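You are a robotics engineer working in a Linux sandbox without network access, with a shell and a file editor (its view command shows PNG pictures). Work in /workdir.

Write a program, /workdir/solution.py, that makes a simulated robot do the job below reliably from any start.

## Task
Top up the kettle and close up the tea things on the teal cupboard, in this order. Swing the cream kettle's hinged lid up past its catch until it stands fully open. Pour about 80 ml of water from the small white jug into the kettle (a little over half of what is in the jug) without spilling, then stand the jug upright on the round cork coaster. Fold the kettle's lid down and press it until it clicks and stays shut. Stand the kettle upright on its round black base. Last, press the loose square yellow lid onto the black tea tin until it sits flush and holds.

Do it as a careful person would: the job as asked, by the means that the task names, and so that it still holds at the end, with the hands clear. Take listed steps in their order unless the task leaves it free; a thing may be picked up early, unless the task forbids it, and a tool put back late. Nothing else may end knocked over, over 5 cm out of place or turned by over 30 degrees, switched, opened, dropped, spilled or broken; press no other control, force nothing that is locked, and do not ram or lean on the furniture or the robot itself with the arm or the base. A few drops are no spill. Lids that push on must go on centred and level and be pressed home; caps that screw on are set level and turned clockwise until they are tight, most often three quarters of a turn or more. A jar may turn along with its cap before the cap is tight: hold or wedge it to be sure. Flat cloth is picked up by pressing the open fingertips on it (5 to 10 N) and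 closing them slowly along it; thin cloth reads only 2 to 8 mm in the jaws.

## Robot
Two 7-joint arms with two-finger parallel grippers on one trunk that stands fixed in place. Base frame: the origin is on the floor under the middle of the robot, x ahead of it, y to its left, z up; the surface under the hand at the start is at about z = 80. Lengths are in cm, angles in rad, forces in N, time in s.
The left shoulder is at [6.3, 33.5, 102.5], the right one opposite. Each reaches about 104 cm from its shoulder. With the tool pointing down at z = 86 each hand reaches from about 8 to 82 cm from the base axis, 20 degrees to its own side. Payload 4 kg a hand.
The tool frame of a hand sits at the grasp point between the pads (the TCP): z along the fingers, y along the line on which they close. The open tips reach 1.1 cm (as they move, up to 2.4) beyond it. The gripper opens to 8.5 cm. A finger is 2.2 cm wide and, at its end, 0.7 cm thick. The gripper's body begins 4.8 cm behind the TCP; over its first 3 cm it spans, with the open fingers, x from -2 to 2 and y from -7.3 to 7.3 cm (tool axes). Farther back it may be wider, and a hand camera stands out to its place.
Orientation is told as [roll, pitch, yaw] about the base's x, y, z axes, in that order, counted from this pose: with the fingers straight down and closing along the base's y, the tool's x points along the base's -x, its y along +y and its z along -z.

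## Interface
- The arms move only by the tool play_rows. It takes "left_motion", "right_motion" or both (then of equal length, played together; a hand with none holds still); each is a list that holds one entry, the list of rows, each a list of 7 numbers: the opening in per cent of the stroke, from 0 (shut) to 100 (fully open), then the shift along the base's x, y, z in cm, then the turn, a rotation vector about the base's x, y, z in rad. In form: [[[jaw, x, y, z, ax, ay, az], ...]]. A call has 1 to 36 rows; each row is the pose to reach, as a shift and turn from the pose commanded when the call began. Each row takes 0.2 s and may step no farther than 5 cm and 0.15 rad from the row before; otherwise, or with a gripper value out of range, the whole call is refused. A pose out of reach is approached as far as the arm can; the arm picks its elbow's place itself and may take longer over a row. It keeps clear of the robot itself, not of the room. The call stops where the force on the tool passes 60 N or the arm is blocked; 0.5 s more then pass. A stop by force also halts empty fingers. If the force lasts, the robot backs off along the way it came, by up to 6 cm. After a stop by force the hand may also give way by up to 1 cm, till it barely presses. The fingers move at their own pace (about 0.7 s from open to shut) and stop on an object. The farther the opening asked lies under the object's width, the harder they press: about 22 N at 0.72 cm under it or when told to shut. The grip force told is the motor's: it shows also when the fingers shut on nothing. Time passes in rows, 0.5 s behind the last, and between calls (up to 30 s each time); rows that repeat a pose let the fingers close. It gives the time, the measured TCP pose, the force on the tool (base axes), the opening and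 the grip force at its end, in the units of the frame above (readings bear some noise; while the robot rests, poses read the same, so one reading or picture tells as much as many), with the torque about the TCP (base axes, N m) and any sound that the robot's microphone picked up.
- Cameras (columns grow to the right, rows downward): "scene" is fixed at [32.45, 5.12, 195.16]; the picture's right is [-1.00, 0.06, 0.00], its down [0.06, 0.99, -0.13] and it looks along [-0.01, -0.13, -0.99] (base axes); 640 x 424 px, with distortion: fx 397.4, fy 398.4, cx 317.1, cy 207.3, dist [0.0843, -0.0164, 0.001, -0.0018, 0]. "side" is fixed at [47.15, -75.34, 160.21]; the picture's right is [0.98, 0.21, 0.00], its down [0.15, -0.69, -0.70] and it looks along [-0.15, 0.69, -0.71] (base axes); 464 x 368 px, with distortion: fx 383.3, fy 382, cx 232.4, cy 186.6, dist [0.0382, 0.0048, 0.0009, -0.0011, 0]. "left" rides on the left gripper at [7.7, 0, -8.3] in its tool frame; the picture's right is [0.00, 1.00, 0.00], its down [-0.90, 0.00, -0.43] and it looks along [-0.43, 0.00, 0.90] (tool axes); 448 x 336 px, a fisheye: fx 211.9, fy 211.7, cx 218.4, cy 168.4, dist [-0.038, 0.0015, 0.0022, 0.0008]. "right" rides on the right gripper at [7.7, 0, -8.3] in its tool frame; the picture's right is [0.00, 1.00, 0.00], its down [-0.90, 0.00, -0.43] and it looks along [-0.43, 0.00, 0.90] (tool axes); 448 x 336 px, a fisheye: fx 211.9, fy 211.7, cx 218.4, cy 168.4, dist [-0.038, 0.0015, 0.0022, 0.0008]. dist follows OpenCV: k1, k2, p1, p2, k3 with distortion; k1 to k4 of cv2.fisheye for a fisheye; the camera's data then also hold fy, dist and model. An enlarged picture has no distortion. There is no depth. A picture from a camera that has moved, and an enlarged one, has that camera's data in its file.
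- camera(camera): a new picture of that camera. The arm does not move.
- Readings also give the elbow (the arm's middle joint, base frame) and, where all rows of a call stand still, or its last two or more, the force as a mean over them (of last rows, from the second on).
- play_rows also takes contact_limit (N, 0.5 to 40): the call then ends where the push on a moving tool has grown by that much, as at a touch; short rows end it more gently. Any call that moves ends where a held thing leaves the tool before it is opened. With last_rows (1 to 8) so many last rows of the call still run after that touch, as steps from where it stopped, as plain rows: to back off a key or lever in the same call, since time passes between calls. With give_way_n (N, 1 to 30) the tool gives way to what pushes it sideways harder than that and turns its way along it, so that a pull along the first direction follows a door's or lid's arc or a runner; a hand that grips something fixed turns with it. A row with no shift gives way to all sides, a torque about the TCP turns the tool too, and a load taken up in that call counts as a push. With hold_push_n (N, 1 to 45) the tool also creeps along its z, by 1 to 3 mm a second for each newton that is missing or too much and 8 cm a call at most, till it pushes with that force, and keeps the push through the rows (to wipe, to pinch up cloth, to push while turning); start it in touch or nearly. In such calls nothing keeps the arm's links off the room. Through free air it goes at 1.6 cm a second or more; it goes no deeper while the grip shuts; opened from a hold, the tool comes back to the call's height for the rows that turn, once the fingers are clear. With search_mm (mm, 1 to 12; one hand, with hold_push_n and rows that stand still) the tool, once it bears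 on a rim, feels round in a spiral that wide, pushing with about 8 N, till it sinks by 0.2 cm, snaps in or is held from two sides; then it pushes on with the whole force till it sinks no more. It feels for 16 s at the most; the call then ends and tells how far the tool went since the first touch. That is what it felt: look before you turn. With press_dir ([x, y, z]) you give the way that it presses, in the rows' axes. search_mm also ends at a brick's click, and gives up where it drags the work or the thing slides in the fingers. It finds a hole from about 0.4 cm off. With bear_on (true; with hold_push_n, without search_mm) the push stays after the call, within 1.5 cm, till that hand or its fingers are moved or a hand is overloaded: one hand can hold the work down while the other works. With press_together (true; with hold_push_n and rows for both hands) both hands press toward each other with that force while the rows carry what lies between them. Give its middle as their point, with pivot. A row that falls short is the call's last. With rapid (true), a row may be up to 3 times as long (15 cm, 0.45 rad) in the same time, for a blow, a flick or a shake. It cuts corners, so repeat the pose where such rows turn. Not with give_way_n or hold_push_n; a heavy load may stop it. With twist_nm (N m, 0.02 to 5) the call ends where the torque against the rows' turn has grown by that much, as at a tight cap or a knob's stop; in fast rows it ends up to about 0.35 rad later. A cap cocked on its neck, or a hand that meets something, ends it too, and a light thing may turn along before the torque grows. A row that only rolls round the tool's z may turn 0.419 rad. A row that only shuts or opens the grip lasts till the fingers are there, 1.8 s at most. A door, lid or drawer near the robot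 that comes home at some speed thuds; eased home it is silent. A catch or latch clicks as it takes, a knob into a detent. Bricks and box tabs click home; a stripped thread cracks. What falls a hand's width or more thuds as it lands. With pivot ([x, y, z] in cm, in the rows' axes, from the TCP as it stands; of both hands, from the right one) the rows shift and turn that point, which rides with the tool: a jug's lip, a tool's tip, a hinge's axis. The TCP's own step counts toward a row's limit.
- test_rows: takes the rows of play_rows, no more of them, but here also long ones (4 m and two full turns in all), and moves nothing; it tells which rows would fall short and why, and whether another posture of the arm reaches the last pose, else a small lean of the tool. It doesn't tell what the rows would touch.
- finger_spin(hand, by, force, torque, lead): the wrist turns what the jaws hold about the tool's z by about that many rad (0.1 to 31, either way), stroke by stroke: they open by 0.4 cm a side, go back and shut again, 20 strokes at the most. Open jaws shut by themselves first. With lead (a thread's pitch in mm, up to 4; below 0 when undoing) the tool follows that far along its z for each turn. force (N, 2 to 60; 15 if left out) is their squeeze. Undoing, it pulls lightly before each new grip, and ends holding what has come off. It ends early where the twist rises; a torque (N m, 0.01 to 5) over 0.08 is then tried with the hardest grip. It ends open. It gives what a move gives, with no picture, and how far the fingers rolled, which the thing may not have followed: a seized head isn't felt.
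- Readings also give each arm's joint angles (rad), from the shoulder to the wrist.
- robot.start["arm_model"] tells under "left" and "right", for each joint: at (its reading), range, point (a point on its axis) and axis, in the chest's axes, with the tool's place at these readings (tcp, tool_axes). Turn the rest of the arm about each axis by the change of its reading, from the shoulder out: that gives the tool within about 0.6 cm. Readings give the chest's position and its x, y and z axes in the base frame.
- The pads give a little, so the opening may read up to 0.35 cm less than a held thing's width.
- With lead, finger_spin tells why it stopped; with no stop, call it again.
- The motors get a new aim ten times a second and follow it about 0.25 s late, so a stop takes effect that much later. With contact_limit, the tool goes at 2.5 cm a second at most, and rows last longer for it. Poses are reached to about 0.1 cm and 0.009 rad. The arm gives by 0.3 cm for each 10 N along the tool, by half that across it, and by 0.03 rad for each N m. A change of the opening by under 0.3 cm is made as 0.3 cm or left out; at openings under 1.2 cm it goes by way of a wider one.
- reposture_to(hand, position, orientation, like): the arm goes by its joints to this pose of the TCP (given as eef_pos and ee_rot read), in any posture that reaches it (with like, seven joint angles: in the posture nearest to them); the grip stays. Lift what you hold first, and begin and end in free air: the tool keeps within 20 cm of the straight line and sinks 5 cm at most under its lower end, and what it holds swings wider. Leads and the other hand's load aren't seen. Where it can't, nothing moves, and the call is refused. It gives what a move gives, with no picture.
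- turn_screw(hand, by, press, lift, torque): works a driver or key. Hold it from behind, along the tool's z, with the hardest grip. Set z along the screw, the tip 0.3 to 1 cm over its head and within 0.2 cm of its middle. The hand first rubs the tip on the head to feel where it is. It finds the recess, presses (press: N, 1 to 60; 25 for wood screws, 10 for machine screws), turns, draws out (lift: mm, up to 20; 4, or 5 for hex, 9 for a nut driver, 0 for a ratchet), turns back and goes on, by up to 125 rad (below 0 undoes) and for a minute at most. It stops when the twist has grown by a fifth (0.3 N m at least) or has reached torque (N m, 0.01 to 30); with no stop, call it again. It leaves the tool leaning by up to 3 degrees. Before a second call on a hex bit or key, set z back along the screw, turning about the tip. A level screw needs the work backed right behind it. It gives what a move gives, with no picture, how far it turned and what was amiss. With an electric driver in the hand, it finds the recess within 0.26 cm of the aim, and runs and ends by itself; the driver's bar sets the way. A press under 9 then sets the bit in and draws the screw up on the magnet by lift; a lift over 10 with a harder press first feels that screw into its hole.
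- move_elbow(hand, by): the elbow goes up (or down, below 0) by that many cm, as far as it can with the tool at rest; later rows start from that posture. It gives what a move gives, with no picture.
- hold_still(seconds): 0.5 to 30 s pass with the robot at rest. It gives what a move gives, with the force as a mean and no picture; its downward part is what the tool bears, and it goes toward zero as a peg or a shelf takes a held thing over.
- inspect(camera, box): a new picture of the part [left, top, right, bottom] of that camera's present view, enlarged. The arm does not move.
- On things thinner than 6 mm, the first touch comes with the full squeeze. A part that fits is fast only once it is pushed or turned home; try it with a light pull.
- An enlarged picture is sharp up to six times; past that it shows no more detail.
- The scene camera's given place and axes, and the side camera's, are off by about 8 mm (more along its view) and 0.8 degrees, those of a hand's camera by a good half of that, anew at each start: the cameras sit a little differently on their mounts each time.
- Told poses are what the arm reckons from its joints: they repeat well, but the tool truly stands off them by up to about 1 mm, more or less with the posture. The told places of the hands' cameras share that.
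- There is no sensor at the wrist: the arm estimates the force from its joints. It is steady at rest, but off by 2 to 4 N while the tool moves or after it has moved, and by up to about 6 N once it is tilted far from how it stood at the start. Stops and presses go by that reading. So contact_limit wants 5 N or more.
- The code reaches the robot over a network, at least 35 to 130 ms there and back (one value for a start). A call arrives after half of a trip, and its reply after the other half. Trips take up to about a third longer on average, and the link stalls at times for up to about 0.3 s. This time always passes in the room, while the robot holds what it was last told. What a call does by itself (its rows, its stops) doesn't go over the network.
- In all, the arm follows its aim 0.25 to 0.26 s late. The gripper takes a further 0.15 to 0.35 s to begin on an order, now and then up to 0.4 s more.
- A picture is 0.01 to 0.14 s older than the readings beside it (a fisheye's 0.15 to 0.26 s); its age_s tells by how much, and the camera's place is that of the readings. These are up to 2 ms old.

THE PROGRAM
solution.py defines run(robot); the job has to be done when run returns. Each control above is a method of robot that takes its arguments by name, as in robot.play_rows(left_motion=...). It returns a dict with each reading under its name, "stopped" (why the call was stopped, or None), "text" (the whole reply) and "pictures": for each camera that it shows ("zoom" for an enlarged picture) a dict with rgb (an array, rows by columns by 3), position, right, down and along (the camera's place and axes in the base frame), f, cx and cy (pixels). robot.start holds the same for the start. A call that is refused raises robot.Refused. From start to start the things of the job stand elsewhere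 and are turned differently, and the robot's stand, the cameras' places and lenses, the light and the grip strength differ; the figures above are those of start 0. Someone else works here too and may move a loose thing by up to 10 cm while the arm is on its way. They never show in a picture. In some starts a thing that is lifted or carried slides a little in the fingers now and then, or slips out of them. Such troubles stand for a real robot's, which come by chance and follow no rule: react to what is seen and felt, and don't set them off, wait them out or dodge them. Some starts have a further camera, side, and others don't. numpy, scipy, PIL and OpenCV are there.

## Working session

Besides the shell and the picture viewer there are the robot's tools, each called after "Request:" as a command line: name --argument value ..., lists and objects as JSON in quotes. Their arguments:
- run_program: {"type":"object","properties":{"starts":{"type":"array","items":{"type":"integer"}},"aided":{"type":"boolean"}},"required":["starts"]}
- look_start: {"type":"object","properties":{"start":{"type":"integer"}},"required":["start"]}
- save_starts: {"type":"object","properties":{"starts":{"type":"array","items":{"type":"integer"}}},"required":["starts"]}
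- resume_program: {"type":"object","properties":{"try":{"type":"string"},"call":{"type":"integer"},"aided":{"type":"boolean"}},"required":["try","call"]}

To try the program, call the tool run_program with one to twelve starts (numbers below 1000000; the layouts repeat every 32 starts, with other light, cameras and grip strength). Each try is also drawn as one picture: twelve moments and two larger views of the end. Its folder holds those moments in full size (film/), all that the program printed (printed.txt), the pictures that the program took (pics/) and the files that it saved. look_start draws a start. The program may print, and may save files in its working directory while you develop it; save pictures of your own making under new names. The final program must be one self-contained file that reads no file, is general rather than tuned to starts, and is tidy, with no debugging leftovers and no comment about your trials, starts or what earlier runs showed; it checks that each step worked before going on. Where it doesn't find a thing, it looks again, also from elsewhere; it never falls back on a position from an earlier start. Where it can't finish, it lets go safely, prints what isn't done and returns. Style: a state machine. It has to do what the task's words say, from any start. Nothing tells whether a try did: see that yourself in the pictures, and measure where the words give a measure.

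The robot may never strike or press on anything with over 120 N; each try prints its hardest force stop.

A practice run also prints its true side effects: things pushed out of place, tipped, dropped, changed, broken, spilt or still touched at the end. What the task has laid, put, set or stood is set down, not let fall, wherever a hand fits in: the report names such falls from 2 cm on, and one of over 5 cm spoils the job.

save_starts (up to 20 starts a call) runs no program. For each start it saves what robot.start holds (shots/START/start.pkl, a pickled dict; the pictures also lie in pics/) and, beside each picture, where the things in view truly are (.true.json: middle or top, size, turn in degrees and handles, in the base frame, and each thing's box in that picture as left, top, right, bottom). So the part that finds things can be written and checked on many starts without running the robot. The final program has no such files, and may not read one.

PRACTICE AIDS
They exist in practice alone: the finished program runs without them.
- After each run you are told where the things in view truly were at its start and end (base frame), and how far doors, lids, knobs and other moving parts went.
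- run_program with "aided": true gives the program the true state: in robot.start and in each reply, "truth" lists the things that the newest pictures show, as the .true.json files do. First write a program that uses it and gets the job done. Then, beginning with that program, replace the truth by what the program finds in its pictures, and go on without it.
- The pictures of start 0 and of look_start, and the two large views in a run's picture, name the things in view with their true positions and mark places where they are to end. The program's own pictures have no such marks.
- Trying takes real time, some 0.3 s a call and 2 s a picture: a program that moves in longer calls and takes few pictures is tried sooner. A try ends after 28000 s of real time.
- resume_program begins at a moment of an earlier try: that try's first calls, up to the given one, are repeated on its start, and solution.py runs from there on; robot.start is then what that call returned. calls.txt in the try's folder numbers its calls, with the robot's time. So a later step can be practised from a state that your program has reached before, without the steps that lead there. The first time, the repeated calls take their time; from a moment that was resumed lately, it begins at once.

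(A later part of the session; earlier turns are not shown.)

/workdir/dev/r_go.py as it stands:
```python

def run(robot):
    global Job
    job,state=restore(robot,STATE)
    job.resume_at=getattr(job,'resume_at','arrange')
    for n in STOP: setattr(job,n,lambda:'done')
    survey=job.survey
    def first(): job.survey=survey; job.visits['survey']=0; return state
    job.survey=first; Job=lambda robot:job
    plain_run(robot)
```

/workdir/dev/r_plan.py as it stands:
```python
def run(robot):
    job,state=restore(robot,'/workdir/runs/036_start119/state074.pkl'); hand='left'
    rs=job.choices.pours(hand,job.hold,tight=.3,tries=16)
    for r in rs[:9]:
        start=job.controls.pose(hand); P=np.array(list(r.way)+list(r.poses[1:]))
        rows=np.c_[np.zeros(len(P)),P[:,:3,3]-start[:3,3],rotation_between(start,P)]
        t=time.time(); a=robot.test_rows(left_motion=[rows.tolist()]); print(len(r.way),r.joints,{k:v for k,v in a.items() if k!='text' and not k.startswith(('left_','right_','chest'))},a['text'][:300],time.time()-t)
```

```bash
cd /workdir && ls runs/047_start178/pics | tr '\n' ' ' | cut -c1-4000; echo; cat src/e_vision.py
```

```text
000_left.json 000_left.png 000_right.json 000_right.png 000_scene.json 000_scene.png 000_side.json 000_side.png 005_zoom.json 005_zoom.png 006_zoom.json 006_zoom.png 013_zoom.json 013_zoom.png 014_zoom.json 014_zoom.png 016_left.json 016_left.png 021_left.json 021_left.png 024_right.json 024_right.png 027_right.json 027_right.png 030_zoom.json 030_zoom.png 032_zoom.json 032_zoom.png 040_zoom.json 040_zoom.png 046_zoom.json 046_zoom.png 061_left.json 061_left.png 066_left.json 066_left.png 068_right.json 068_right.png 072_right.json 072_right.png 075_zoom.json 075_zoom.png 077_zoom.json 077_zoom.png 083_zoom.json 083_zoom.png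 089_zoom.json 089_zoom.png 092_zoom.json 092_zoom.png 098_zoom.json 098_zoom.png 100_zoom.json 100_zoom.png 107_zoom.json 107_zoom.png 117_zoom.json 117_zoom.png 119_zoom.json 119_zoom.png 126_zoom.json 126_zoom.png 132_zoom.json 132_zoom.png 136_zoom.json 136_zoom.png 137_zoom.json 137_zoom.png 143_zoom.json 143_zoom.png 146_zoom.json 146_zoom.png 154_zoom.json 154_zoom.png 156_zoom.json 156_zoom.png 163_zoom.json 163_zoom.png 169_zoom.json 169_zoom.png 172_zoom.json 172_zoom.png 173_zoom.json 173_zoom.png 179_zoom.json 179_zoom.png 180_zoom.json 180_zoom.png 187_zoom.json 187_zoom.png 197_zoom.json 197_zoom.png 199_zoom.json 199_zoom.png 205_zoom.json 205_zoom.png 210_zoom.json 210_zoom.png 211_zoom.json 211_zoom.png 217_zoom.json 217_zoom.png 218_zoom.json 218_zoom.png 226_zoom.json 226_zoom.png 227_zoom.json 227_zoom.png 235_left.json 235_left.png 238_left.json 238_left.png 240_right.json 240_right.png 244_right.json 244_right.png 246_zoom.json 246_zoom.png 247_zoom.json 247_zoom.png 256_left.json 256_left.png 259_left.json 259_left.png 261_right.json 261_right.png 265_right.json 265_right.png 268_zoom.json 268_zoom.png 269_zoom.json 269_zoom.png 277_left.json 277_left.png 281_left.json 281_left.png 283_right.json 283_right.png 286_right.json 286_right.png 289_zoom.json 289_zoom.png 290_zoom.json 290_zoom.png 298_left.json 298_left.png 302_left.json 302_left.png 304_right.json 304_right.png 308_right.json 308_right.png 311_zoom.json 311_zoom.png 312_zoom.json 312_zoom.png 316_zoom.json 316_zoom.png 321_zoom.json 321_zoom.png 325_zoom.json 325_zoom.png 326_zoom.json 326_zoom.png 335_zoom.json 335_zoom.png 336_zoom.json 336_zoom.png 341_zoom.json 341_zoom.png 347_zoom.json 347_zoom.png 350_zoom.json 350_zoom.png 351_zoom.json 351_zoom.png 359_zoom.json 359_zoom.png 360_zoom.json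 360_zoom.png 368_left.json 368_left.png 372_left.json 372_left.png 374_right.json 374_right.png 378_right.json 378_right.png 

# ----------------------------------------------------------------------------- how the things look

# Weights on the logarithms of red, green and blue that make a material stand out from what is round it.
DARK, LIGHT, GREY, CORK, YELLOW = (0.8, -1.6, 0), (0.6, 0, 0.4), (2, -2, 0), (0.7, 0, -0.7), (0.4, 0.4, -0.8)
Part = namedtuple("Part", "rings points normals tone")


def solid(rings, tone=None):
    """A surface through rings of points, capped at both ends. One without a tone only hides things."""
    rings = np.asarray(rings, float)
    caps = [(ring + ring.mean(axis=0))[None] / 2 for ring in rings[[0, -1]]]
    points = np.repeat(np.concatenate([caps[0], rings, caps[1]]), 2, axis=0)[1:-1]
    normals = np.cross(np.roll(points, -1, axis=1) - np.roll(points, 1, axis=1), np.gradient(points, axis=0))
    return Part(rings, points[1:-1], unit(normals)[1:-1], tone)


def round_rings(profile, beak=((0, 1), (0, 0)), beak_width=1.0, chord=-99.0):
    """Rings of the given heights and radii, drawn out to a beak or cut off by a chord on the side of -x."""
    angles = circle(48)
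    bulge = np.maximum(0, 1 - np.hypot(angles - np.pi, 0.1) / beak_width) ** 2 / (1 - 0.1 / beak_width) ** 2
    return np.array([np.c_[np.maximum(chord, radii * np.cos(angles)), radii * np.sin(angles), np.full(48, height)]
                     for height, radius in profile for radii in [radius + np.interp(height, *beak) * bulge]])


def square_rings(profile, straight):
    """Rings of the given heights and half widths, with straight sides of a half length and round corners."""
    ways = np.c_[np.cos(circle(64)), np.sin(circle(64))]
    rings = []
    for height, half in profile:
        square = half * ways / abs(ways).max(axis=1, keepdims=True)
        core = square.clip(-straight, straight)
        rings.append(np.c_[core + (half - straight) * unit(square - core), np.full(64, height)])
    return np.array(rings)


def tube_rings(path, half_width, half_thickness):
    """Oval rings along a smooth curve through points (x, z)."""
    path = CubicSpline(np.arange(len(path)), path)(np.linspace(0, len(path) - 1, 3 * len(path) - 2))
    centres = np.insert(path, 1, 0, axis=1)
    across = np.cross(unit(np.gradient(centres, axis=0)), (0, 1, 0))
    cosines, sines = np.cos(circle(12))[:, None], np.sin(circle(12))[:, None]
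    return centres[:, None] + half_width * cosines * (0, 1, 0) + half_thickness * sines * across[:, None]


JUG_PROFILE = ((0, 2.68), (1.25, 3.13), (2.25, 3.44), (3.0, 3.68), (3.75, 3.77), (4.5, 3.7), (5.4, 3.52), (6.25, 3.32),
               (7.25, 3.11), (8.25, 2.98), (9.0, 3.01), (9.95, 3.13), (10.13, 3.04))
JUG_HANDLE = [(3.23, 8.19), (5.0, 8.89), (6.57, 7.97), (7.07, 6.3), (6.21, 4.59), (4.99, 3.39), (3.72, 2.73)]
KETTLE_PROFILE = [(z, np.interp(z, (1.6, 7.6, 19.7), (7.92, 7.38, 5.98))) for z in np.linspace(1.6, 19.7, 16)]
KETTLE_LID = round_rings([(19.2, 5.1), (19.8, 5.83), (20.07, 5.83), (20.42, 4.6), (20.7, 2.0)], chord=-4.3)
KETTLE_PARTS = [
    solid(round_rings(KETTLE_PROFILE, ((15.5, 19.7), (0, 2.18)), 0.67), LIGHT),
    solid(round_rings([(19.3, 5.58), (19.32, 5.58)], ((0, 1), (2.1, 2.1)), 0.66), DARK),
    solid(tube_rings([(6.8, 17.8), (8.7, 18.0), (10.55, 17.6), (11.7, 16.2), (12.1, 13), (12.3, 9.5), (12.1, 6.3),
                      (11.0, 4.9), (9.7, 4.45), (8.0, 4.2)], 1.13, 1.28), DARK)]
SHAPES = {
    "kettle": KETTLE_PARTS + [solid(KETTLE_LID[1:], DARK)],
    "open kettle": KETTLE_PARTS + [solid(apply(turn(y=LID_SWING, about=HINGE), KETTLE_LID), DARK)],
    "jug": [solid(round_rings(JUG_PROFILE, ((7.5, 10), (0, 0.85)), 0.74), LIGHT),
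            solid(tube_rings(JUG_HANDLE, 0.68, 0.48), LIGHT)],
    "coaster": [solid(round_rings([(0.13, 5.0), (0.6, 5.0)]), CORK)],
    "base": [solid(round_rings([(0.3, 9.05), (2.3, 8.93)]), DARK)],
    "laden base": [solid(round_rings([(0.5, 8.95), (2.3, 8.93)]), GREY)],
    "lid": [solid(square_rings([(0.05, 3.96), (0.75, 3.96), (0.77, 3.83), (1.53, 3.83), (1.76, 3.64)], 2.34), YELLOW)],
    "tin": [solid(square_rings([(11.23, 3.57), (11.25, 3.57)], 2.14), DARK),
            solid(square_rings([(0, 3.7), (9.5, 3.7)], 2.2))],
    "plug": [solid(square_rings([(0.55, 2.2), (2.55, 2.2)], 1.5), DARK)],
}
# The pale strips on the open fingers' sides, in the tool frame.
PADS = [solid([[(x, side * 4.73 + y, z) for y, z in np.r_[
    np.linspace((0.255, -2.5), (0.255, 0.2), 20), np.linspace((-0.255, 0.2), (-0.255, -2.5), 20),
    np.linspace((-0.2, -2.57), (0.2, -2.57), 8)]] for x in (1.099, 1.1)], LIGHT) for side in (-1, 1)]


def hand_outline(gap):
    """Convex pieces that cover the fingers and the palm in the tool frame, each as its corners."""
    tip, knuckle = 2.4 - 1.3 * (gap / 8.5) ** 2, 6.0 + 1.3 * gap / 8.5
    sections = [(tip, 1.15, gap / 2, gap / 2 + 0.8), (tip - 3.7, 1.15, gap / 2, gap / 2 + 1.4),
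                (tip - 4.6, 1.5, gap / 2 - 0.3, knuckle), (-8.5, 2.0, 1.0, knuckle)]
    corners = [[(x, y, z) for x in (-half, half) for y in (inner, outer)] for z, half, inner, outer in sections]
    pieces = [np.array(near + far) * (1, side, 1) for near, far in zip(corners, corners[1:]) for side in (-1, 1)]
    palm = [(x, y, z) for x, z in ((2, -4.8), (-2, -4.8), (3.8, -9), (-2, -9)) for y in (-3.5, 3.5)]
    return pieces + [np.array(palm)]


def robot_pieces(planner, hand, tool, gap):
    """Convex pieces that cover the fingers of a hand and the whole other arm."""
    ball = unit(np.array([way for way in product((-1, 0, 1), repeat=3) if any(way)], float))
    return ([apply(tool, corners) for corners in hand_outline(gap)]
            + [centre + 1.15 * radius * ball for centre, radius in zip(*planner.body(OTHER[hand]))])


def pieces_of(shape, pose):
    """A shape as convex pieces, each with its tone."""
    return [(apply(pose, part.rings[index:index + 2].reshape(-1, 3)), part.tone)
            for part in shape for index in range(len(part.rings) - 1)]


# ----------------------------------------------------------------------------- pictures

CAMERA_MOUNT = rigid(np.array([[0, 1, 0], [-0.9024, 0, -0.4309], [-0.4309, 0, 0.9024]]).T, (7.7, 0, -8.4))
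PAD_BOXES = ((90, 180, 170, 290), (265, 180, 345, 290))
FISHEYE_RADIUS = 215


class View:
    """A picture, the pose of its camera, and convex pieces of the robot that hide things in it."""

    def __init__(self, picture, pose, blockers=()):
        self.pose, self.eye, self.blockers = pose, pose[:3, 3], [(piece, None) for piece in blockers]
        self.focal, self.centre = picture["f"], np.array([picture["cx"], picture["cy"]])
        self.fisheye = picture.get("dist")
        self.size = np.array(picture["rgb"].shape[1::-1])
        self.logs = cv2.GaussianBlur(np.log(picture["rgb"] + np.float32(12)), (0, 0), 0.8)

    def project(self, points):
        local = (points - self.eye) @ self.pose[:3, :3]
        if self.fisheye is None:
            return local[..., :2] / np.maximum(local[..., 2:], 1e-2) * self.focal + self.centre
        angle = np.arctan2(np.linalg.norm(local[..., :2], axis=-1), local[..., 2])[..., None]
        bent = angle * np.polyval(np.r_[self.fisheye[::-1], 1], angle ** 2)
        return unit(local[..., :2]) * bent * self.focal + self.centre

    def colours(self, pixels):
        """The logarithms of the colours at a table of pixels."""
        return cv2.remap(self.logs, pixels.astype(np.float32), None, cv2.INTER_LINEAR, borderMode=cv2.BORDER_REPLICATE)

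    def cover(self, pixels, pieces):
        """The distance and the tone of the nearest piece at each pixel."""
        pieces = list(pieces) + self.blockers
        starts = np.cumsum([0] + [len(corners) for corners, _ in pieces])
        corners = np.vstack([corners for corners, _ in pieces])
        middles = np.add.reduceat(corners, starts[:-1]) / np.diff(starts)[:, None] - self.eye
        depths = np.linalg.norm(middles, axis=1)
        drawn = self.project(corners).clip(-9999, 9999).round().astype(np.int32)
        labels = np.full(self.size[::-1], len(pieces), np.int32)
        for index in np.argsort(-depths):
            if middles[index] @ self.pose[:3, 2] > 1:
                cv2.fillConvexPoly(labels, cv2.convexHull(drawn[starts[index]:starts[index + 1]]), int(index))
        columns, rows = np.moveaxis(pixels.clip(0, self.size - 1).round().astype(int), -1, 0)
        table = np.array([(depth + 1.5, *tone) if tone else (depth, 0, 0, 0)
                          for depth, (_, tone) in zip(depths, pieces)] + [(np.inf, 0, 0, 0)])
        return table[labels[rows, columns], 0], table[labels[rows, columns], 1:]

    def frames(self, pixels):
        inside = ((pixels > 3) & (pixels < self.size - 4)).all(axis=-1)
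        return inside & ((self.fisheye is None) | (np.linalg.norm(pixels - self.centre, axis=-1) < FISHEYE_RADIUS))

    def outline(self, shape, pose, others=()):
        """The points on a shape's outline that can be seen, their outward normals and their tones."""
        eye, found = apply(inverse(pose), self.eye), []
        for part in (part for part in shape if part.tone):
            facing = (part.normals * (eye - part.points)).sum(axis=-1, keepdims=True)
            table = np.concatenate([part.points, part.normals, facing], axis=-1)
            for first, second in ((table[:-1], table[1:]), (table[1::2], np.roll(table[1::2], 1, axis=1))):
                crossing = first[..., 6] * second[..., 6] < 0
                first, second = first[crossing], second[crossing]
                between = first + (second - first) * first[:, 6:] / (first[:, 6:] - second[:, 6:])
                found.append(np.c_[between[:, :3], unit(between[:, 3:6]), np.tile(part.tone, (len(between), 1))])
        points, normals, tones = np.hsplit(np.vstack(found), 3)
        distances = np.linalg.norm(points - eye, axis=1)
        margins = (0.08 + 2 * distances / self.focal)[:, None] * normals
        pixels = self.project(apply(pose, [points + margins, points - margins]))
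        depths, (outer, inner) = self.cover(pixels, pieces_of(shape, pose) + list(others))
        seen = np.flatnonzero(self.frames(pixels[0]) & (depths[0] > distances) & (outer != tones).any(axis=1)
                              & ((inner == tones).all(axis=1) | np.isinf(depths[1])))
        spacing = 0.06 * np.ptp(points, axis=0).max() ** 0.6 / np.linalg.norm(points.mean(axis=0) - eye)
        cells = np.c_[unit(points - eye) / spacing, tones][seen].round()
        seen = seen[np.unique(cells, axis=0, return_index=True)[1]]
        return points[seen], normals[seen], tones[seen]

    def contrast(self, outline, poses, width):
        """For each pose, how many points of an outline have their tone inside and another outside."""
        points, normals, tones = outline
        if not len(points):
            return np.zeros(len(poses))
        inner, outer = (self.colours(self.project(apply(poses, points + side * width * normals))) for side in (-1, 1))
        return (((inner - outer) * tones).sum(axis=-1) / 0.4).clip(-0.5, 1).sum(axis=1)

    def edges(self, outline, pose, reach):
        """The edge within reach of each point of an outline: its pixel, its normal in cm per pixel, its strength."""
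        points, normals, tones = outline
        pixels = self.project(apply(pose, points))
        out = (self.project(apply(pose, points + 0.01 * normals)) - pixels) / 0.01
        tangents = unit(np.cross(normals, points - apply(inverse(pose), self.eye)))
        along = unit(self.project(apply(pose, points + 0.01 * tangents)) - pixels)
        out -= along * (out * along).sum(axis=1, keepdims=True)
        scale = np.linalg.norm(out, axis=1, keepdims=True)
        pitch = np.maximum(reach * scale / 10, 0.4)
        step = unit(out) * pitch
        line = pixels[:, None] + np.arange(-14, 15)[:, None] * step[:, None]
        colours = sum(self.colours(line + side * along[:, None]) for side in (-1.5, 0, 1.5))
        profile = (colours * tones[:, None]).sum(axis=-1)
        fall = -gaussian_filter1d(profile, 1.5, order=1)[:, 3:-3] * np.hypot(1.25, 1.2 / pitch)
        peaks = (fall[:, 1:-1] >= fall[:, :-2]) & (fall[:, 1:-1] > fall[:, 2:])
        best = (peaks * np.minimum(fall[:, 1:-1], 0.5) * np.hanning(35)[7:-7]).argmax(axis=1)
        before, peak, after = np.take_along_axis(fall, best[:, None] + np.arange(3), axis=1).T
        found = (peak >= before) & (peak > after)
        where = best - 10 + 0.5 * (before - after) / np.where(found, before + after - 2 * peak, np.inf)
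        return pixels + where[:, None] * step, unit(out) / scale, peak * found


# ----------------------------------------------------------------------------- fitting shapes to pictures

Fit = namedtuple("Fit", "pose support count")
STILL = (0, 1)


def moved(pose, frame, change):
    """A pose after shifts and turns (six numbers, or rows of them) in another frame."""
    change = np.asarray(change, float)
    motion = np.tile(np.eye(4), change.shape[:-1] + (1, 1))
    motion[..., :3, :3], motion[..., :3, 3] = Rotation.from_rotvec(change[..., 3:]).as_matrix(), change[..., :3]
    return frame @ motion @ inverse(frame) @ pose


def best_pose(views, shape, guess, poses, width, others=()):
    """Of poses near a guess, the one whose outline stands out best, and how well it does."""
    outlines = [view.outline(shape, guess, others) for view in views]
    scores = sum(view.contrast(outline, poses, width) for view, outline in zip(views, outlines))
    return poses[scores.argmax()], scores.max() / (sum(len(outline[0]) for outline in outlines) + 20)


def fit(views, shape, guess, frame, leeway, others=(), start=None, reaches=(0.6, 0.35, 0.2, 0.12), weight=0.4):
    """Move a shape, by about its leeway along and round the axes of a frame, until its outline lies on edges."""
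    pose = guess if start is None else start
    motion = inverse(frame) @ pose @ inverse(guess) @ frame
    leeway = np.array(leeway) + 1e-9
    change = (np.r_[motion[:3, 3], rotation_between(np.eye(4), motion)] / leeway).clip(-9, 9)
    for reach in reaches:
        outlines = [(view, view.outline(shape, pose, others)) for view in views]
        found = [(view, outline[0], *view.edges(outline, pose, reach)) for view, outline in outlines if len(outline[0])]
        if not found:
            return Fit(pose, 0.0, 0)
        trust = np.concatenate([(strength / 0.2 - 0.3).clip(0, 1) for *_, strength in found])
        pixel_sizes = np.concatenate([np.linalg.norm(normals, axis=1) for *_, normals, _ in found])
        spread = np.hypot(reach / 2.5, 0.5 * pixel_sizes)
        for _ in range(5):
            poses = moved(guess, frame, (change + np.r_[np.zeros((1, 6)), 0.01 * np.eye(6)]) * leeway)
            errors = np.hstack([((view.project(apply(poses, points)) - pixels) * normals).sum(axis=-1)
                                for view, points, pixels, normals, _ in found]) / spread
            slopes, weights = (errors[1:] - errors[0]) / 0.01, weight * trust / (1 + errors[0] ** 2) ** 2
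            weighted = slopes * weights
            change = change - np.linalg.solve(weighted @ slopes.T + np.eye(6), weighted @ errors[0] + change)
        pose = moved(guess, frame, change * leeway)
    return Fit(pose, (trust * (abs(errors[0]) < 2)).mean(), len(trust))


def grid(*spans):
    """All combinations of six changes, each given as its extent to either side and its step."""
    values = [np.arange(-round(extent / step), round(extent / step) + 0.5) * step for extent, step in spans]
    return np.array(list(product(*values)))


def leeway_of(shape, pose, length, angle):
    """The frame in which a standing thing may be off, and by how much. One raised on another may lean too."""
    frame = shift(*apply(pose, (0, 0, shape[0].rings[..., 2].max())))
    raised, turns = pose[2, 3] > TABLE + 1, np.ptp(np.linalg.norm(shape[0].rings[-1], axis=1)) > 0.01
    return frame, np.array([length, length, raised * length / 4, raised * angle / 3, raised * angle / 3, turns * angle])


def locate(views, shape, guess, others):
    """Fit a thing that stands near a guess."""
    frame, leeway = leeway_of(shape, guess, 2.0, 0.3)
    start = guess
    for width, changes in ((0.4, grid((2.4, 0.4), (2.4, 0.4), STILL, STILL, STILL, (leeway[5], 0.1))),
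                           (0.3, grid((0.6, 0.3), (0.6, 0.3), STILL, *[(1.6 * leeway[3], 0.04)] * 2, STILL)),
                           (0.2, grid((0.6, 0.2), (0.6, 0.2), STILL, STILL, STILL, (0.6 * leeway[5], 0.04)))):
        poses = moved(start, leeway_of(shape, start, 0, 0)[0], changes)
        start, _ = best_pose(views, shape, start, poses, width, others)
    return fit(views, shape, guess, frame, leeway, others, start, (0.5, 0.35, 0.2, 0.12))


def relocate(views, shape, guess, others):
    """Fit a thing that has most likely stayed where it was."""
    stayed = fit(views, shape, guess, *leeway_of(shape, guess, 0.25, 0.04), others, reaches=(0.4, 0.3, 0.2, 0.12))
    strayed = locate(views, shape, guess, others)
    return strayed if strayed.support > stayed.support + 0.15 else stayed


def scan(views, shape, guesses, extent, turning=STILL, others=()):
    """Each guess, shifted along its x and y and turned to where the shape stands out best. The best come first."""
    changes = grid((extent, 0.8), (extent, 0.8), STILL, STILL, STILL, turning)
    found = [best_pose(views, shape, guess, moved(guess, guess, changes), 0.6, others) for guess in guesses]
    return [pose for pose, _ in sorted(found, key=lambda entry: -entry[1])]


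def merit(found):
    return found.support * found.count ** 0.3


def search(views, shape, spots, others, vacant):
    """Fit a thing that stands on a vacant place round one of the spots, turned any way."""
    places = list(filter(vacant, scan(views, shape, spots, 4.8, STILL, others)))
    guesses = [scan(views, shape, [place @ turn(z=angle) for angle in circle(10)], 1.6, (0.3, 0.1), others)[0]
               for place in places[:5]]
    return [locate(views, shape, guess, others) for guess in guesses]


def teal_share(views, spots, others):
    """For a table of spots on the top, the share of the views that show teal there. Steep views count most."""
    seen = teal = 1e-9
    for view in views:
        pixels = view.project(spots)
        weights = view.frames(pixels) * np.isinf(view.cover(pixels, others)[0]) * unit(view.eye - spots)[..., 2] ** 3
        seen, teal = seen + weights, teal + weights * (view.colours(pixels) @ (-1, 1, 0) > 0.2)
    return np.where(seen > 0.01, teal / seen, np.nan)


def cylinders_over(spots, taken):
    """Cylinders that cover the spots taken by unknown things, which count as about as high as they are wide."""
    depths, cylinders = 0.5 * cv2.distanceTransform(taken.astype(np.uint8), cv2.DIST_L2, 3), []
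    while depths.max() > 0.6 and len(cylinders) < 16:
        depth, spot = depths.max(), spots[np.unravel_index(depths.argmax(), depths.shape)]
        cylinders.append((*spot[:2], depth + 1.3, 0, min(2 * depth, 6)))
        depths[np.linalg.norm(spots - spot, axis=-1) < depth + 0.8] = 0
    return cylinders


def locate_held(views, shape, guess, tool, swivel, rock, passes=3):
    """Fit a thing that may have slid along the pads, swivelled between them and rocked, by about those angles.

    One that has slid far is followed in further passes.
    """
    leeway = np.array([0.5, 0.2, 0.5, rock, swivel, rock])
    poses = moved(guess, tool, np.random.default_rng(0).normal(size=(5000, 6)) * leeway)
    scores = sum(view.contrast(view.outline(shape, guess), poses, 0.3) for view in views)
    found = max((fit(views, shape, guess, tool, leeway, (), start, (0.4, 0.3, 0.2, 0.12))
                 for start in [guess, *poses[np.argsort(-scores)[:8]]]), key=merit)
    if passes > 1 and apart(found.pose, guess)[0] > 0.4:
        further = locate_held(views, shape, found.pose, tool, swivel, rock, passes - 1)
        if further.support > found.support + 0.04:
            return further
    return found


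def fit_mount(views, tool, mount):
    """The camera's pose on the tool, from pictures of the open fingers."""
    camera, start = tool @ mount, tool
    for spans in ([(2.0, 0.1), (2.0, 0.1), (2.4, 0.8)], [(0.1, 0.05), (0.1, 0.05), (3.0, 0.05)]):
        start, _ = best_pose(views, PADS, start, moved(start, tool, grid(*spans, STILL, STILL, STILL)), 0.1)
    seen = fit(views, PADS, tool, camera, [0.5] * 3 + [0.008] * 3, (), start, (0.25, 0.15, 0.08, 0.04, 0.03, 0.03), 1.0)
    return inverse(seen.pose) @ camera if seen.support > 0.4 else mount
```

```bash
cd /workdir && cat > dev/mont.py <<'E'
import sys
from PIL import Image, ImageDraw
out, d, *names = sys.argv[1:]
W=480
ims=[]
for n in names:
    im=Image.open(f"{d}/pics/{n}.png").convert("RGB")
    im.thumbnail((W,W)) if max(im.size)>W else None
    if max(im.size)<W:
        s=W/max(im.size); im=im.resize((int(im.width*s),int(im.height*s)))
    ImageDraw.Draw(im).text((4,4),n,fill=(255,0,0))
    ims.append(im)
c=3
r=(len(ims)+c-1)//c
M=Image.new("RGB",(c*W,r*W))
for i,im in enumerate(ims): M.paste(im,((i%c)*W,(i//c)*W))
M.save(out)
E
python dev/mont.py /tmp/m.png runs/047_start178 205_zoom 217_zoom 218_zoom 226_zoom 227_zoom 312_zoom 335_zoom 336_zoom 360_zoom
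```

```text
(no output)
```

View /tmp/m.png

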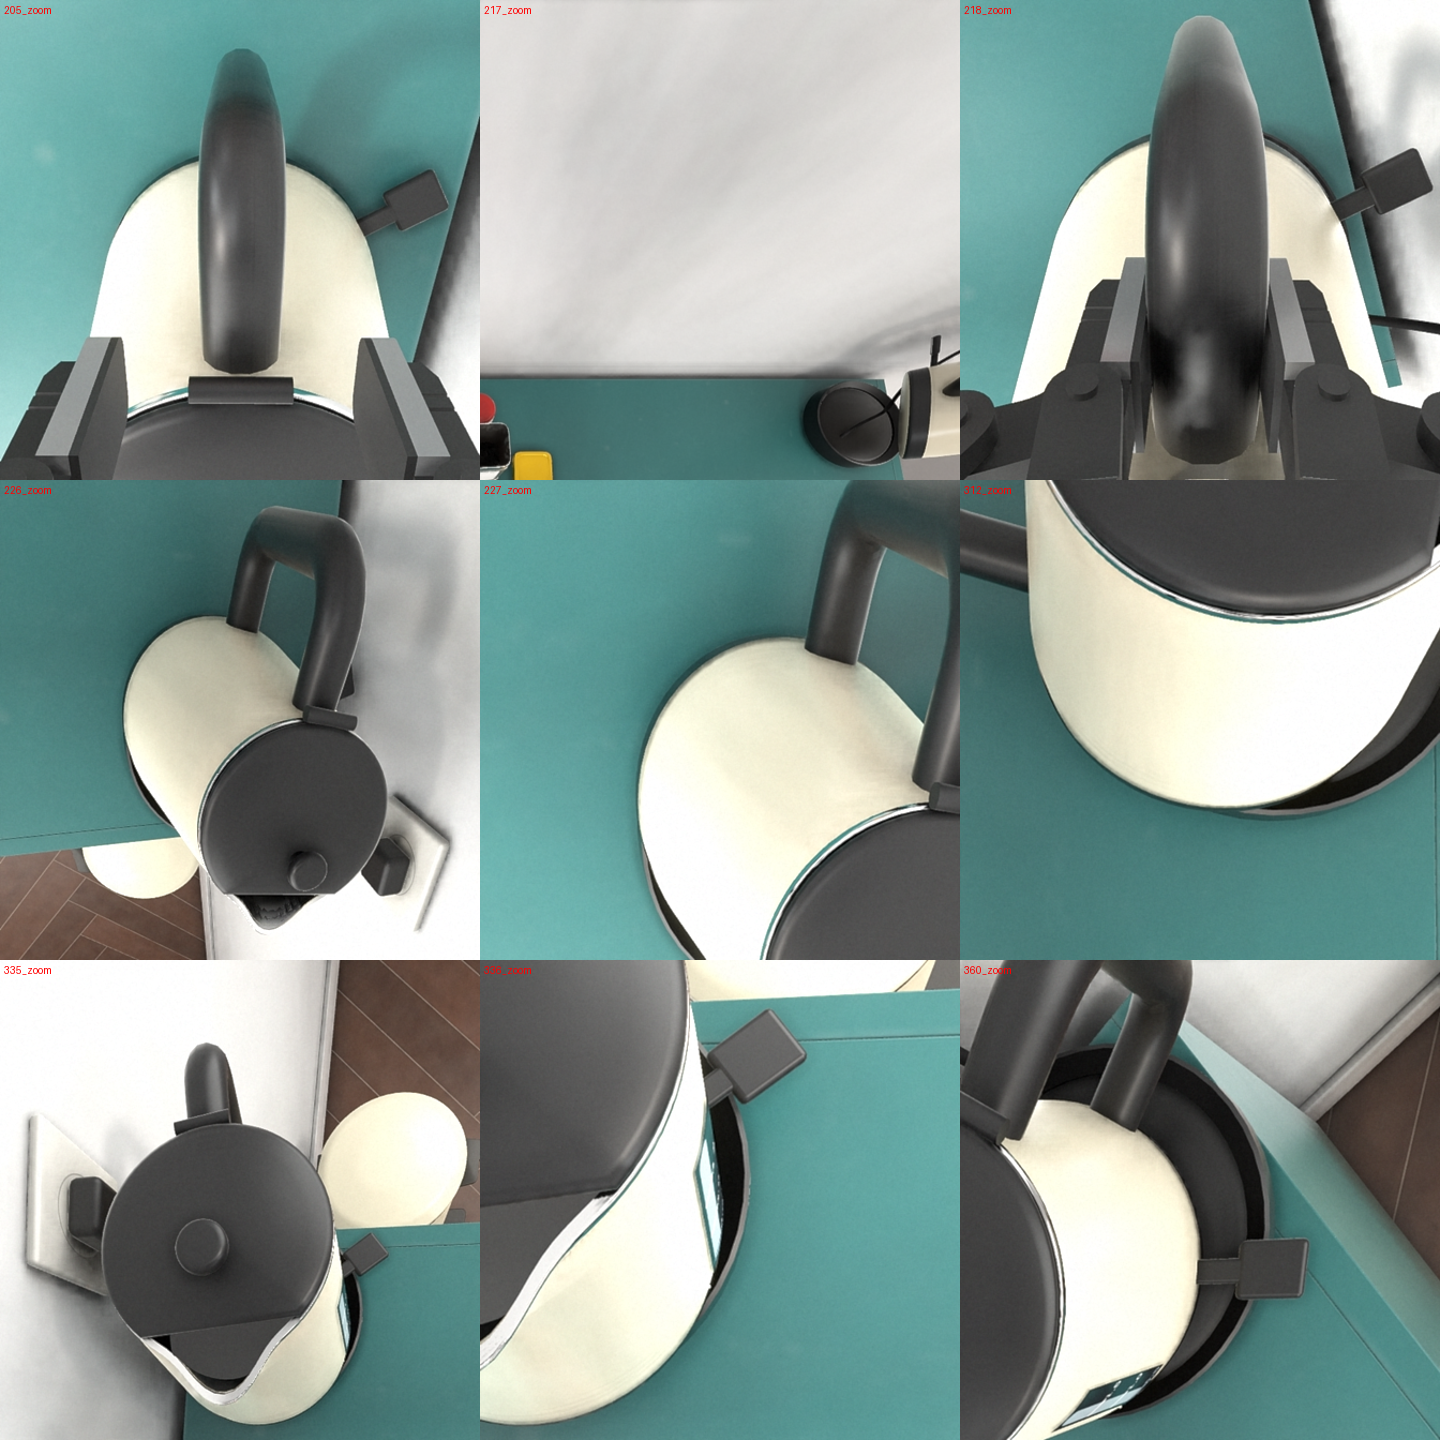

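```bash
cd /workdir && ls dev && ls runs | awk -F_ '{a[$1]=a[$1]" "substr($2,6)} END{for(k in a) print k":"a[k]}' | sort && grep -il "cord" dev/* 2>/dev/null; cat build.sh dev/go.sh; cat dev/spy.py
```

```text
__pycache__
aided.py
aided_old.py
cal.py
cord.py
dbg1.py
dbg2.py
dbg3.py
dbg4.py
ed.py
fake.py
fit.py
go.sh
ikfit.py
lib.py
lidrep.py
meas.py
mont.py
plan_test.py
plan_test2.py
plan_test3.py
prof.py
r_go.py
r_lid.py
r_lid2.py
r_plan.py
r_pour.py
regress.py
run_aided.py
shove.py
show.py
spy.py
stats1.py
sum.sh
t_meas.py
t_mount.py
t_one.py
t_over.py
t_shape.py
t_stock.py
vt.py
x1.py
x2.py
x3.py
x4.py
x5.py
x6.py
x7.py
x8.py
003: 0
004: 25
005: 25
006: 5
007: 5
008: 0
009: 0
010: 0
011: 0
012: 1 10 14 19 2 21 22 24 3 4 5 8
013: 0
014: 0 1
015: 14 16
016: 16
017: 14 16 25 3
018: 10 16 17 18 3 8
019: 25
020: 35 41
021: 64 65 66 68 69 70 71 74 75 76
022: 69
023: 66 67 70 72 74 76 80 82 85 88
024: 74
025: 74
026: 66 76
027: 66
028: 66
029: 66
030: 66
031: 66
032: 67 72 74 76 80 82
033: 72
034: 82
035: 100 101 102 103 105 107 96 97
036: 109 110 111 113 115 116 117 118 119
037: 119
038: 110 119 120 121 122 123 124 125 126 127
039: 104 106 112 114 121 99
040: 128 129 130 132 133 134
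041: 160 161 162 164 165 166 167 169
042: 165 169
043: 165
044: 165
045: 165
046: 165
047: 170 171 172 173 174 175 176 177 178 179 180 181
dev/cord.py
#!/bin/bash
# build.sh [dev files...] : concatenates the sources, then any development add-ons
cd /workdir; cat src/[a-z]_*.py "$@" > solution.py; python -m py_compile solution.py && wc -l solution.py
#!/bin/bash
# go.sh RUN CALL [stop states...] : build a resume test
cd /workdir; r=$1; c=$(printf %03d $2); shift; shift
echo "STATE='/workdir/runs/$r/state$c.pkl'; STOP='$*'.split()" > dev/r_plan.py; ./build.sh dev/spy.py dev/r_plan.py dev/r_go.py


# development spy: saves pictures and states, and compares with the truth where there is any
import pickle, time, sys, copy
np.set_printoptions(precision=2,suppress=True,linewidth=200)
def pp(P): return '(%.1f %.1f %.1f y%.0f t%.0f)'%(P[0,3],P[1,3],P[2,3],np.degrees(yaw_of(P)),np.degrees(tilt_of(P)))
NAMES=dict(kettle=('kettle',(3.1,0,9.8)),jug=('milk jug',(1.8,0,5)),coaster=('coaster',(0,0,.3)),base=('kettle base',(0,0,1.13)),tin=('tea tin',(0,0,5.63)),lid=('lid',(0,0,.9)),timer=('kitchen timer',(0,0,1.7)),spoon=('teaspoon',(0,0,.7)),plug=('kettle plug',(0,0,0)))
def true_pose(T,name):
    n,c=NAMES[name]
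    if name=='base' and 'electric kettle base' in T: return standing(*T['electric kettle base']['top'][:2])
    if n not in T: return None
    t=T[n]; P=shift(*t['centre'])@turn(z=np.radians(t['yaw']) if name not in('coaster','base','plug') else 0)
    if name=='kettle': P=P@turn(y=-np.radians(t['tilt']))
    return P@shift(*-np.array(c))
#END_TRUTH
LOG=open('log.txt','w')
def log(*a): print(*a,file=LOG,flush=True)
PlainEyes,PlainJob,plain_run=Eyes,Job,run
class Eyes(PlainEyes):
    def __init__(s,world,planner,controls):
        super().__init__(world,planner,controls); s.c=controls; s.truth={t['name']:t for t in controls.robot.start.get('truth') or []}; s.n=0; s.calls=0; s.fresh=set()
        call=controls.call
        def spy(control,**a):
            s.calls+=1; r=call(control,**a)
            if r.get('truth'): s.fresh={t['name'] for t in r['truth']}; s.truth.update({t['name']:t for t in r['truth']})
            for l in r['text'].split('\n'):
                if not l.startswith(('left_','right_','chest','time_s','truth')) and 'joints allow' not in l and 'so far' not in l and control not in('camera','inspect') and l.strip(): log('     ~',s.calls,l[:170])
            if control in('camera','inspect'):
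                s.pic=(a['camera'],list(r['pictures'].values())[0]); f=sys._getframe(1); names=[]; name=''
                while f: names.append(f.f_code.co_name); name=name or (f.f_locals.get('name') if f.f_code.co_name=='close_up' else ''); f=f.f_back
                s.tag=next((t for k,t in(('calibrate','finger'),('hold_on','held_'+name),('correction','correction_'+name),('confirm','confirm_'+name),('study','study_'+name),('survey','survey')) if k in names),'other'); s.keep(s.tag,guess=s.world.poses.get(name))
            return r
        controls.call=spy
    def keep(s,tag,**more):
        cam,p=s.pic
        pickle.dump(dict(cam=cam,pic=p,tag=tag,tools={h:s.c.pose(h) for h in SIDES},gap={h:s.c.gap(h) for h in SIDES},joints=dict(s.planner.joints),truth=dict(s.truth),poses=dict(s.world.poses),open=s.world.kettle_open,state=s.job.state,mount=s.mounts.get(cam),**more),open('pic%03d_%s.pkl'%(s.n,tag),'wb')); s.n+=1
    def versus(s,name,P,more=''):
        T=true_pose(s.truth,name); out=''
        if T is not None:
            c=NAMES[name][1]; d=apply(P,c)-apply(T,c); a=np.degrees(yaw_of(inverse(T)@P)); a=(a+45)%90-45 if name in('lid','tin') else 0 if name in('base','coaster') else a; tt=s.truth.get(NAMES[name][0],{}).get('tilt',0)
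            out='err %s y%.0f true tilt %d'%(d,a,tt)+(' !!' if np.linalg.norm(d[:2])>.5 or abs(a)>4 or abs(np.degrees(tilt_of(P))-tt)>3 else '')
        log('   %03d'%(s.n-1),s.pic[0][0],s.tag,pp(P),more,out)
    def accept(s,name,found): s.versus(name,found.pose,'s%.2f/%d'%found[1:]); super().accept(name,found)
    def hold_on(s,name,hand):
        g=s.world.poses[name]; SUP.clear(); h=super().hold_on(name,hand); d,a=apart(g,s.world.poses[name]); s.versus(name,s.world.poses[name],'moved %.1f/%.0f gap %.2f s%s'%(d,np.degrees(a),s.c.gap(hand),'+'.join(SUP))); return h
SUP=[]; _locate_held=locate_held
def locate_held(*a):
    r=_locate_held(*a); SUP.append('%.2f/%d'%r[1:]); return r
_water_seen=water_seen
def water_seen(*a):
    r=_water_seen(*a); log('   water',r and round(r)); return r
STATES=[n for n in vars(PlainJob) if list(vars(PlainJob)).index(n)>=list(vars(PlainJob)).index('survey') and callable(vars(PlainJob)[n])]
class Job(PlainJob):
    def __init__(s,robot):
        super().__init__(robot); s.eyes.job=s; globals()['JOB']=s; s.state=None
        for n in STATES:
            def w(f=getattr(s,n),n=n):
                s.state=n; log('%s call %d t%.0f'%(n,s.eyes.calls,s.controls.readings['time_s']))
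                pickle.dump(dict(state=n,job={k:v for k,v in vars(s).items() if k not in STATES+['world','planner','controls','choices','eyes']},world=vars(s.world),mounts=s.eyes.mounts,lenses=s.eyes.lenses,openings=s.controls.openings,heard=s.controls.heard,readings={k:v for k,v in s.controls.readings.items() if k!='pictures'},truth=s.eyes.truth),open('state%03d.pkl'%s.eyes.calls,'wb'))
                try: return f()
                except Trouble as t: log('  TROUBLE',t); raise
            setattr(s,n,w)
def restore(robot,path):
    S=pickle.load(open(path,'rb')); robot.start={**S['readings'],**robot.start}; job=Job(robot)
    vars(job).update(S['job']); vars(job.world).update(S['world']); job.eyes.mounts,job.eyes.lenses,job.eyes.truth=S['mounts'],S['lenses'],S['truth']; job.controls.openings,job.controls.heard=S['openings'],S['heard']
    for h in SIDES: job.planner.joints[h]=np.array(robot.start[h+'_joint angles'])
    return job,S['state']
```

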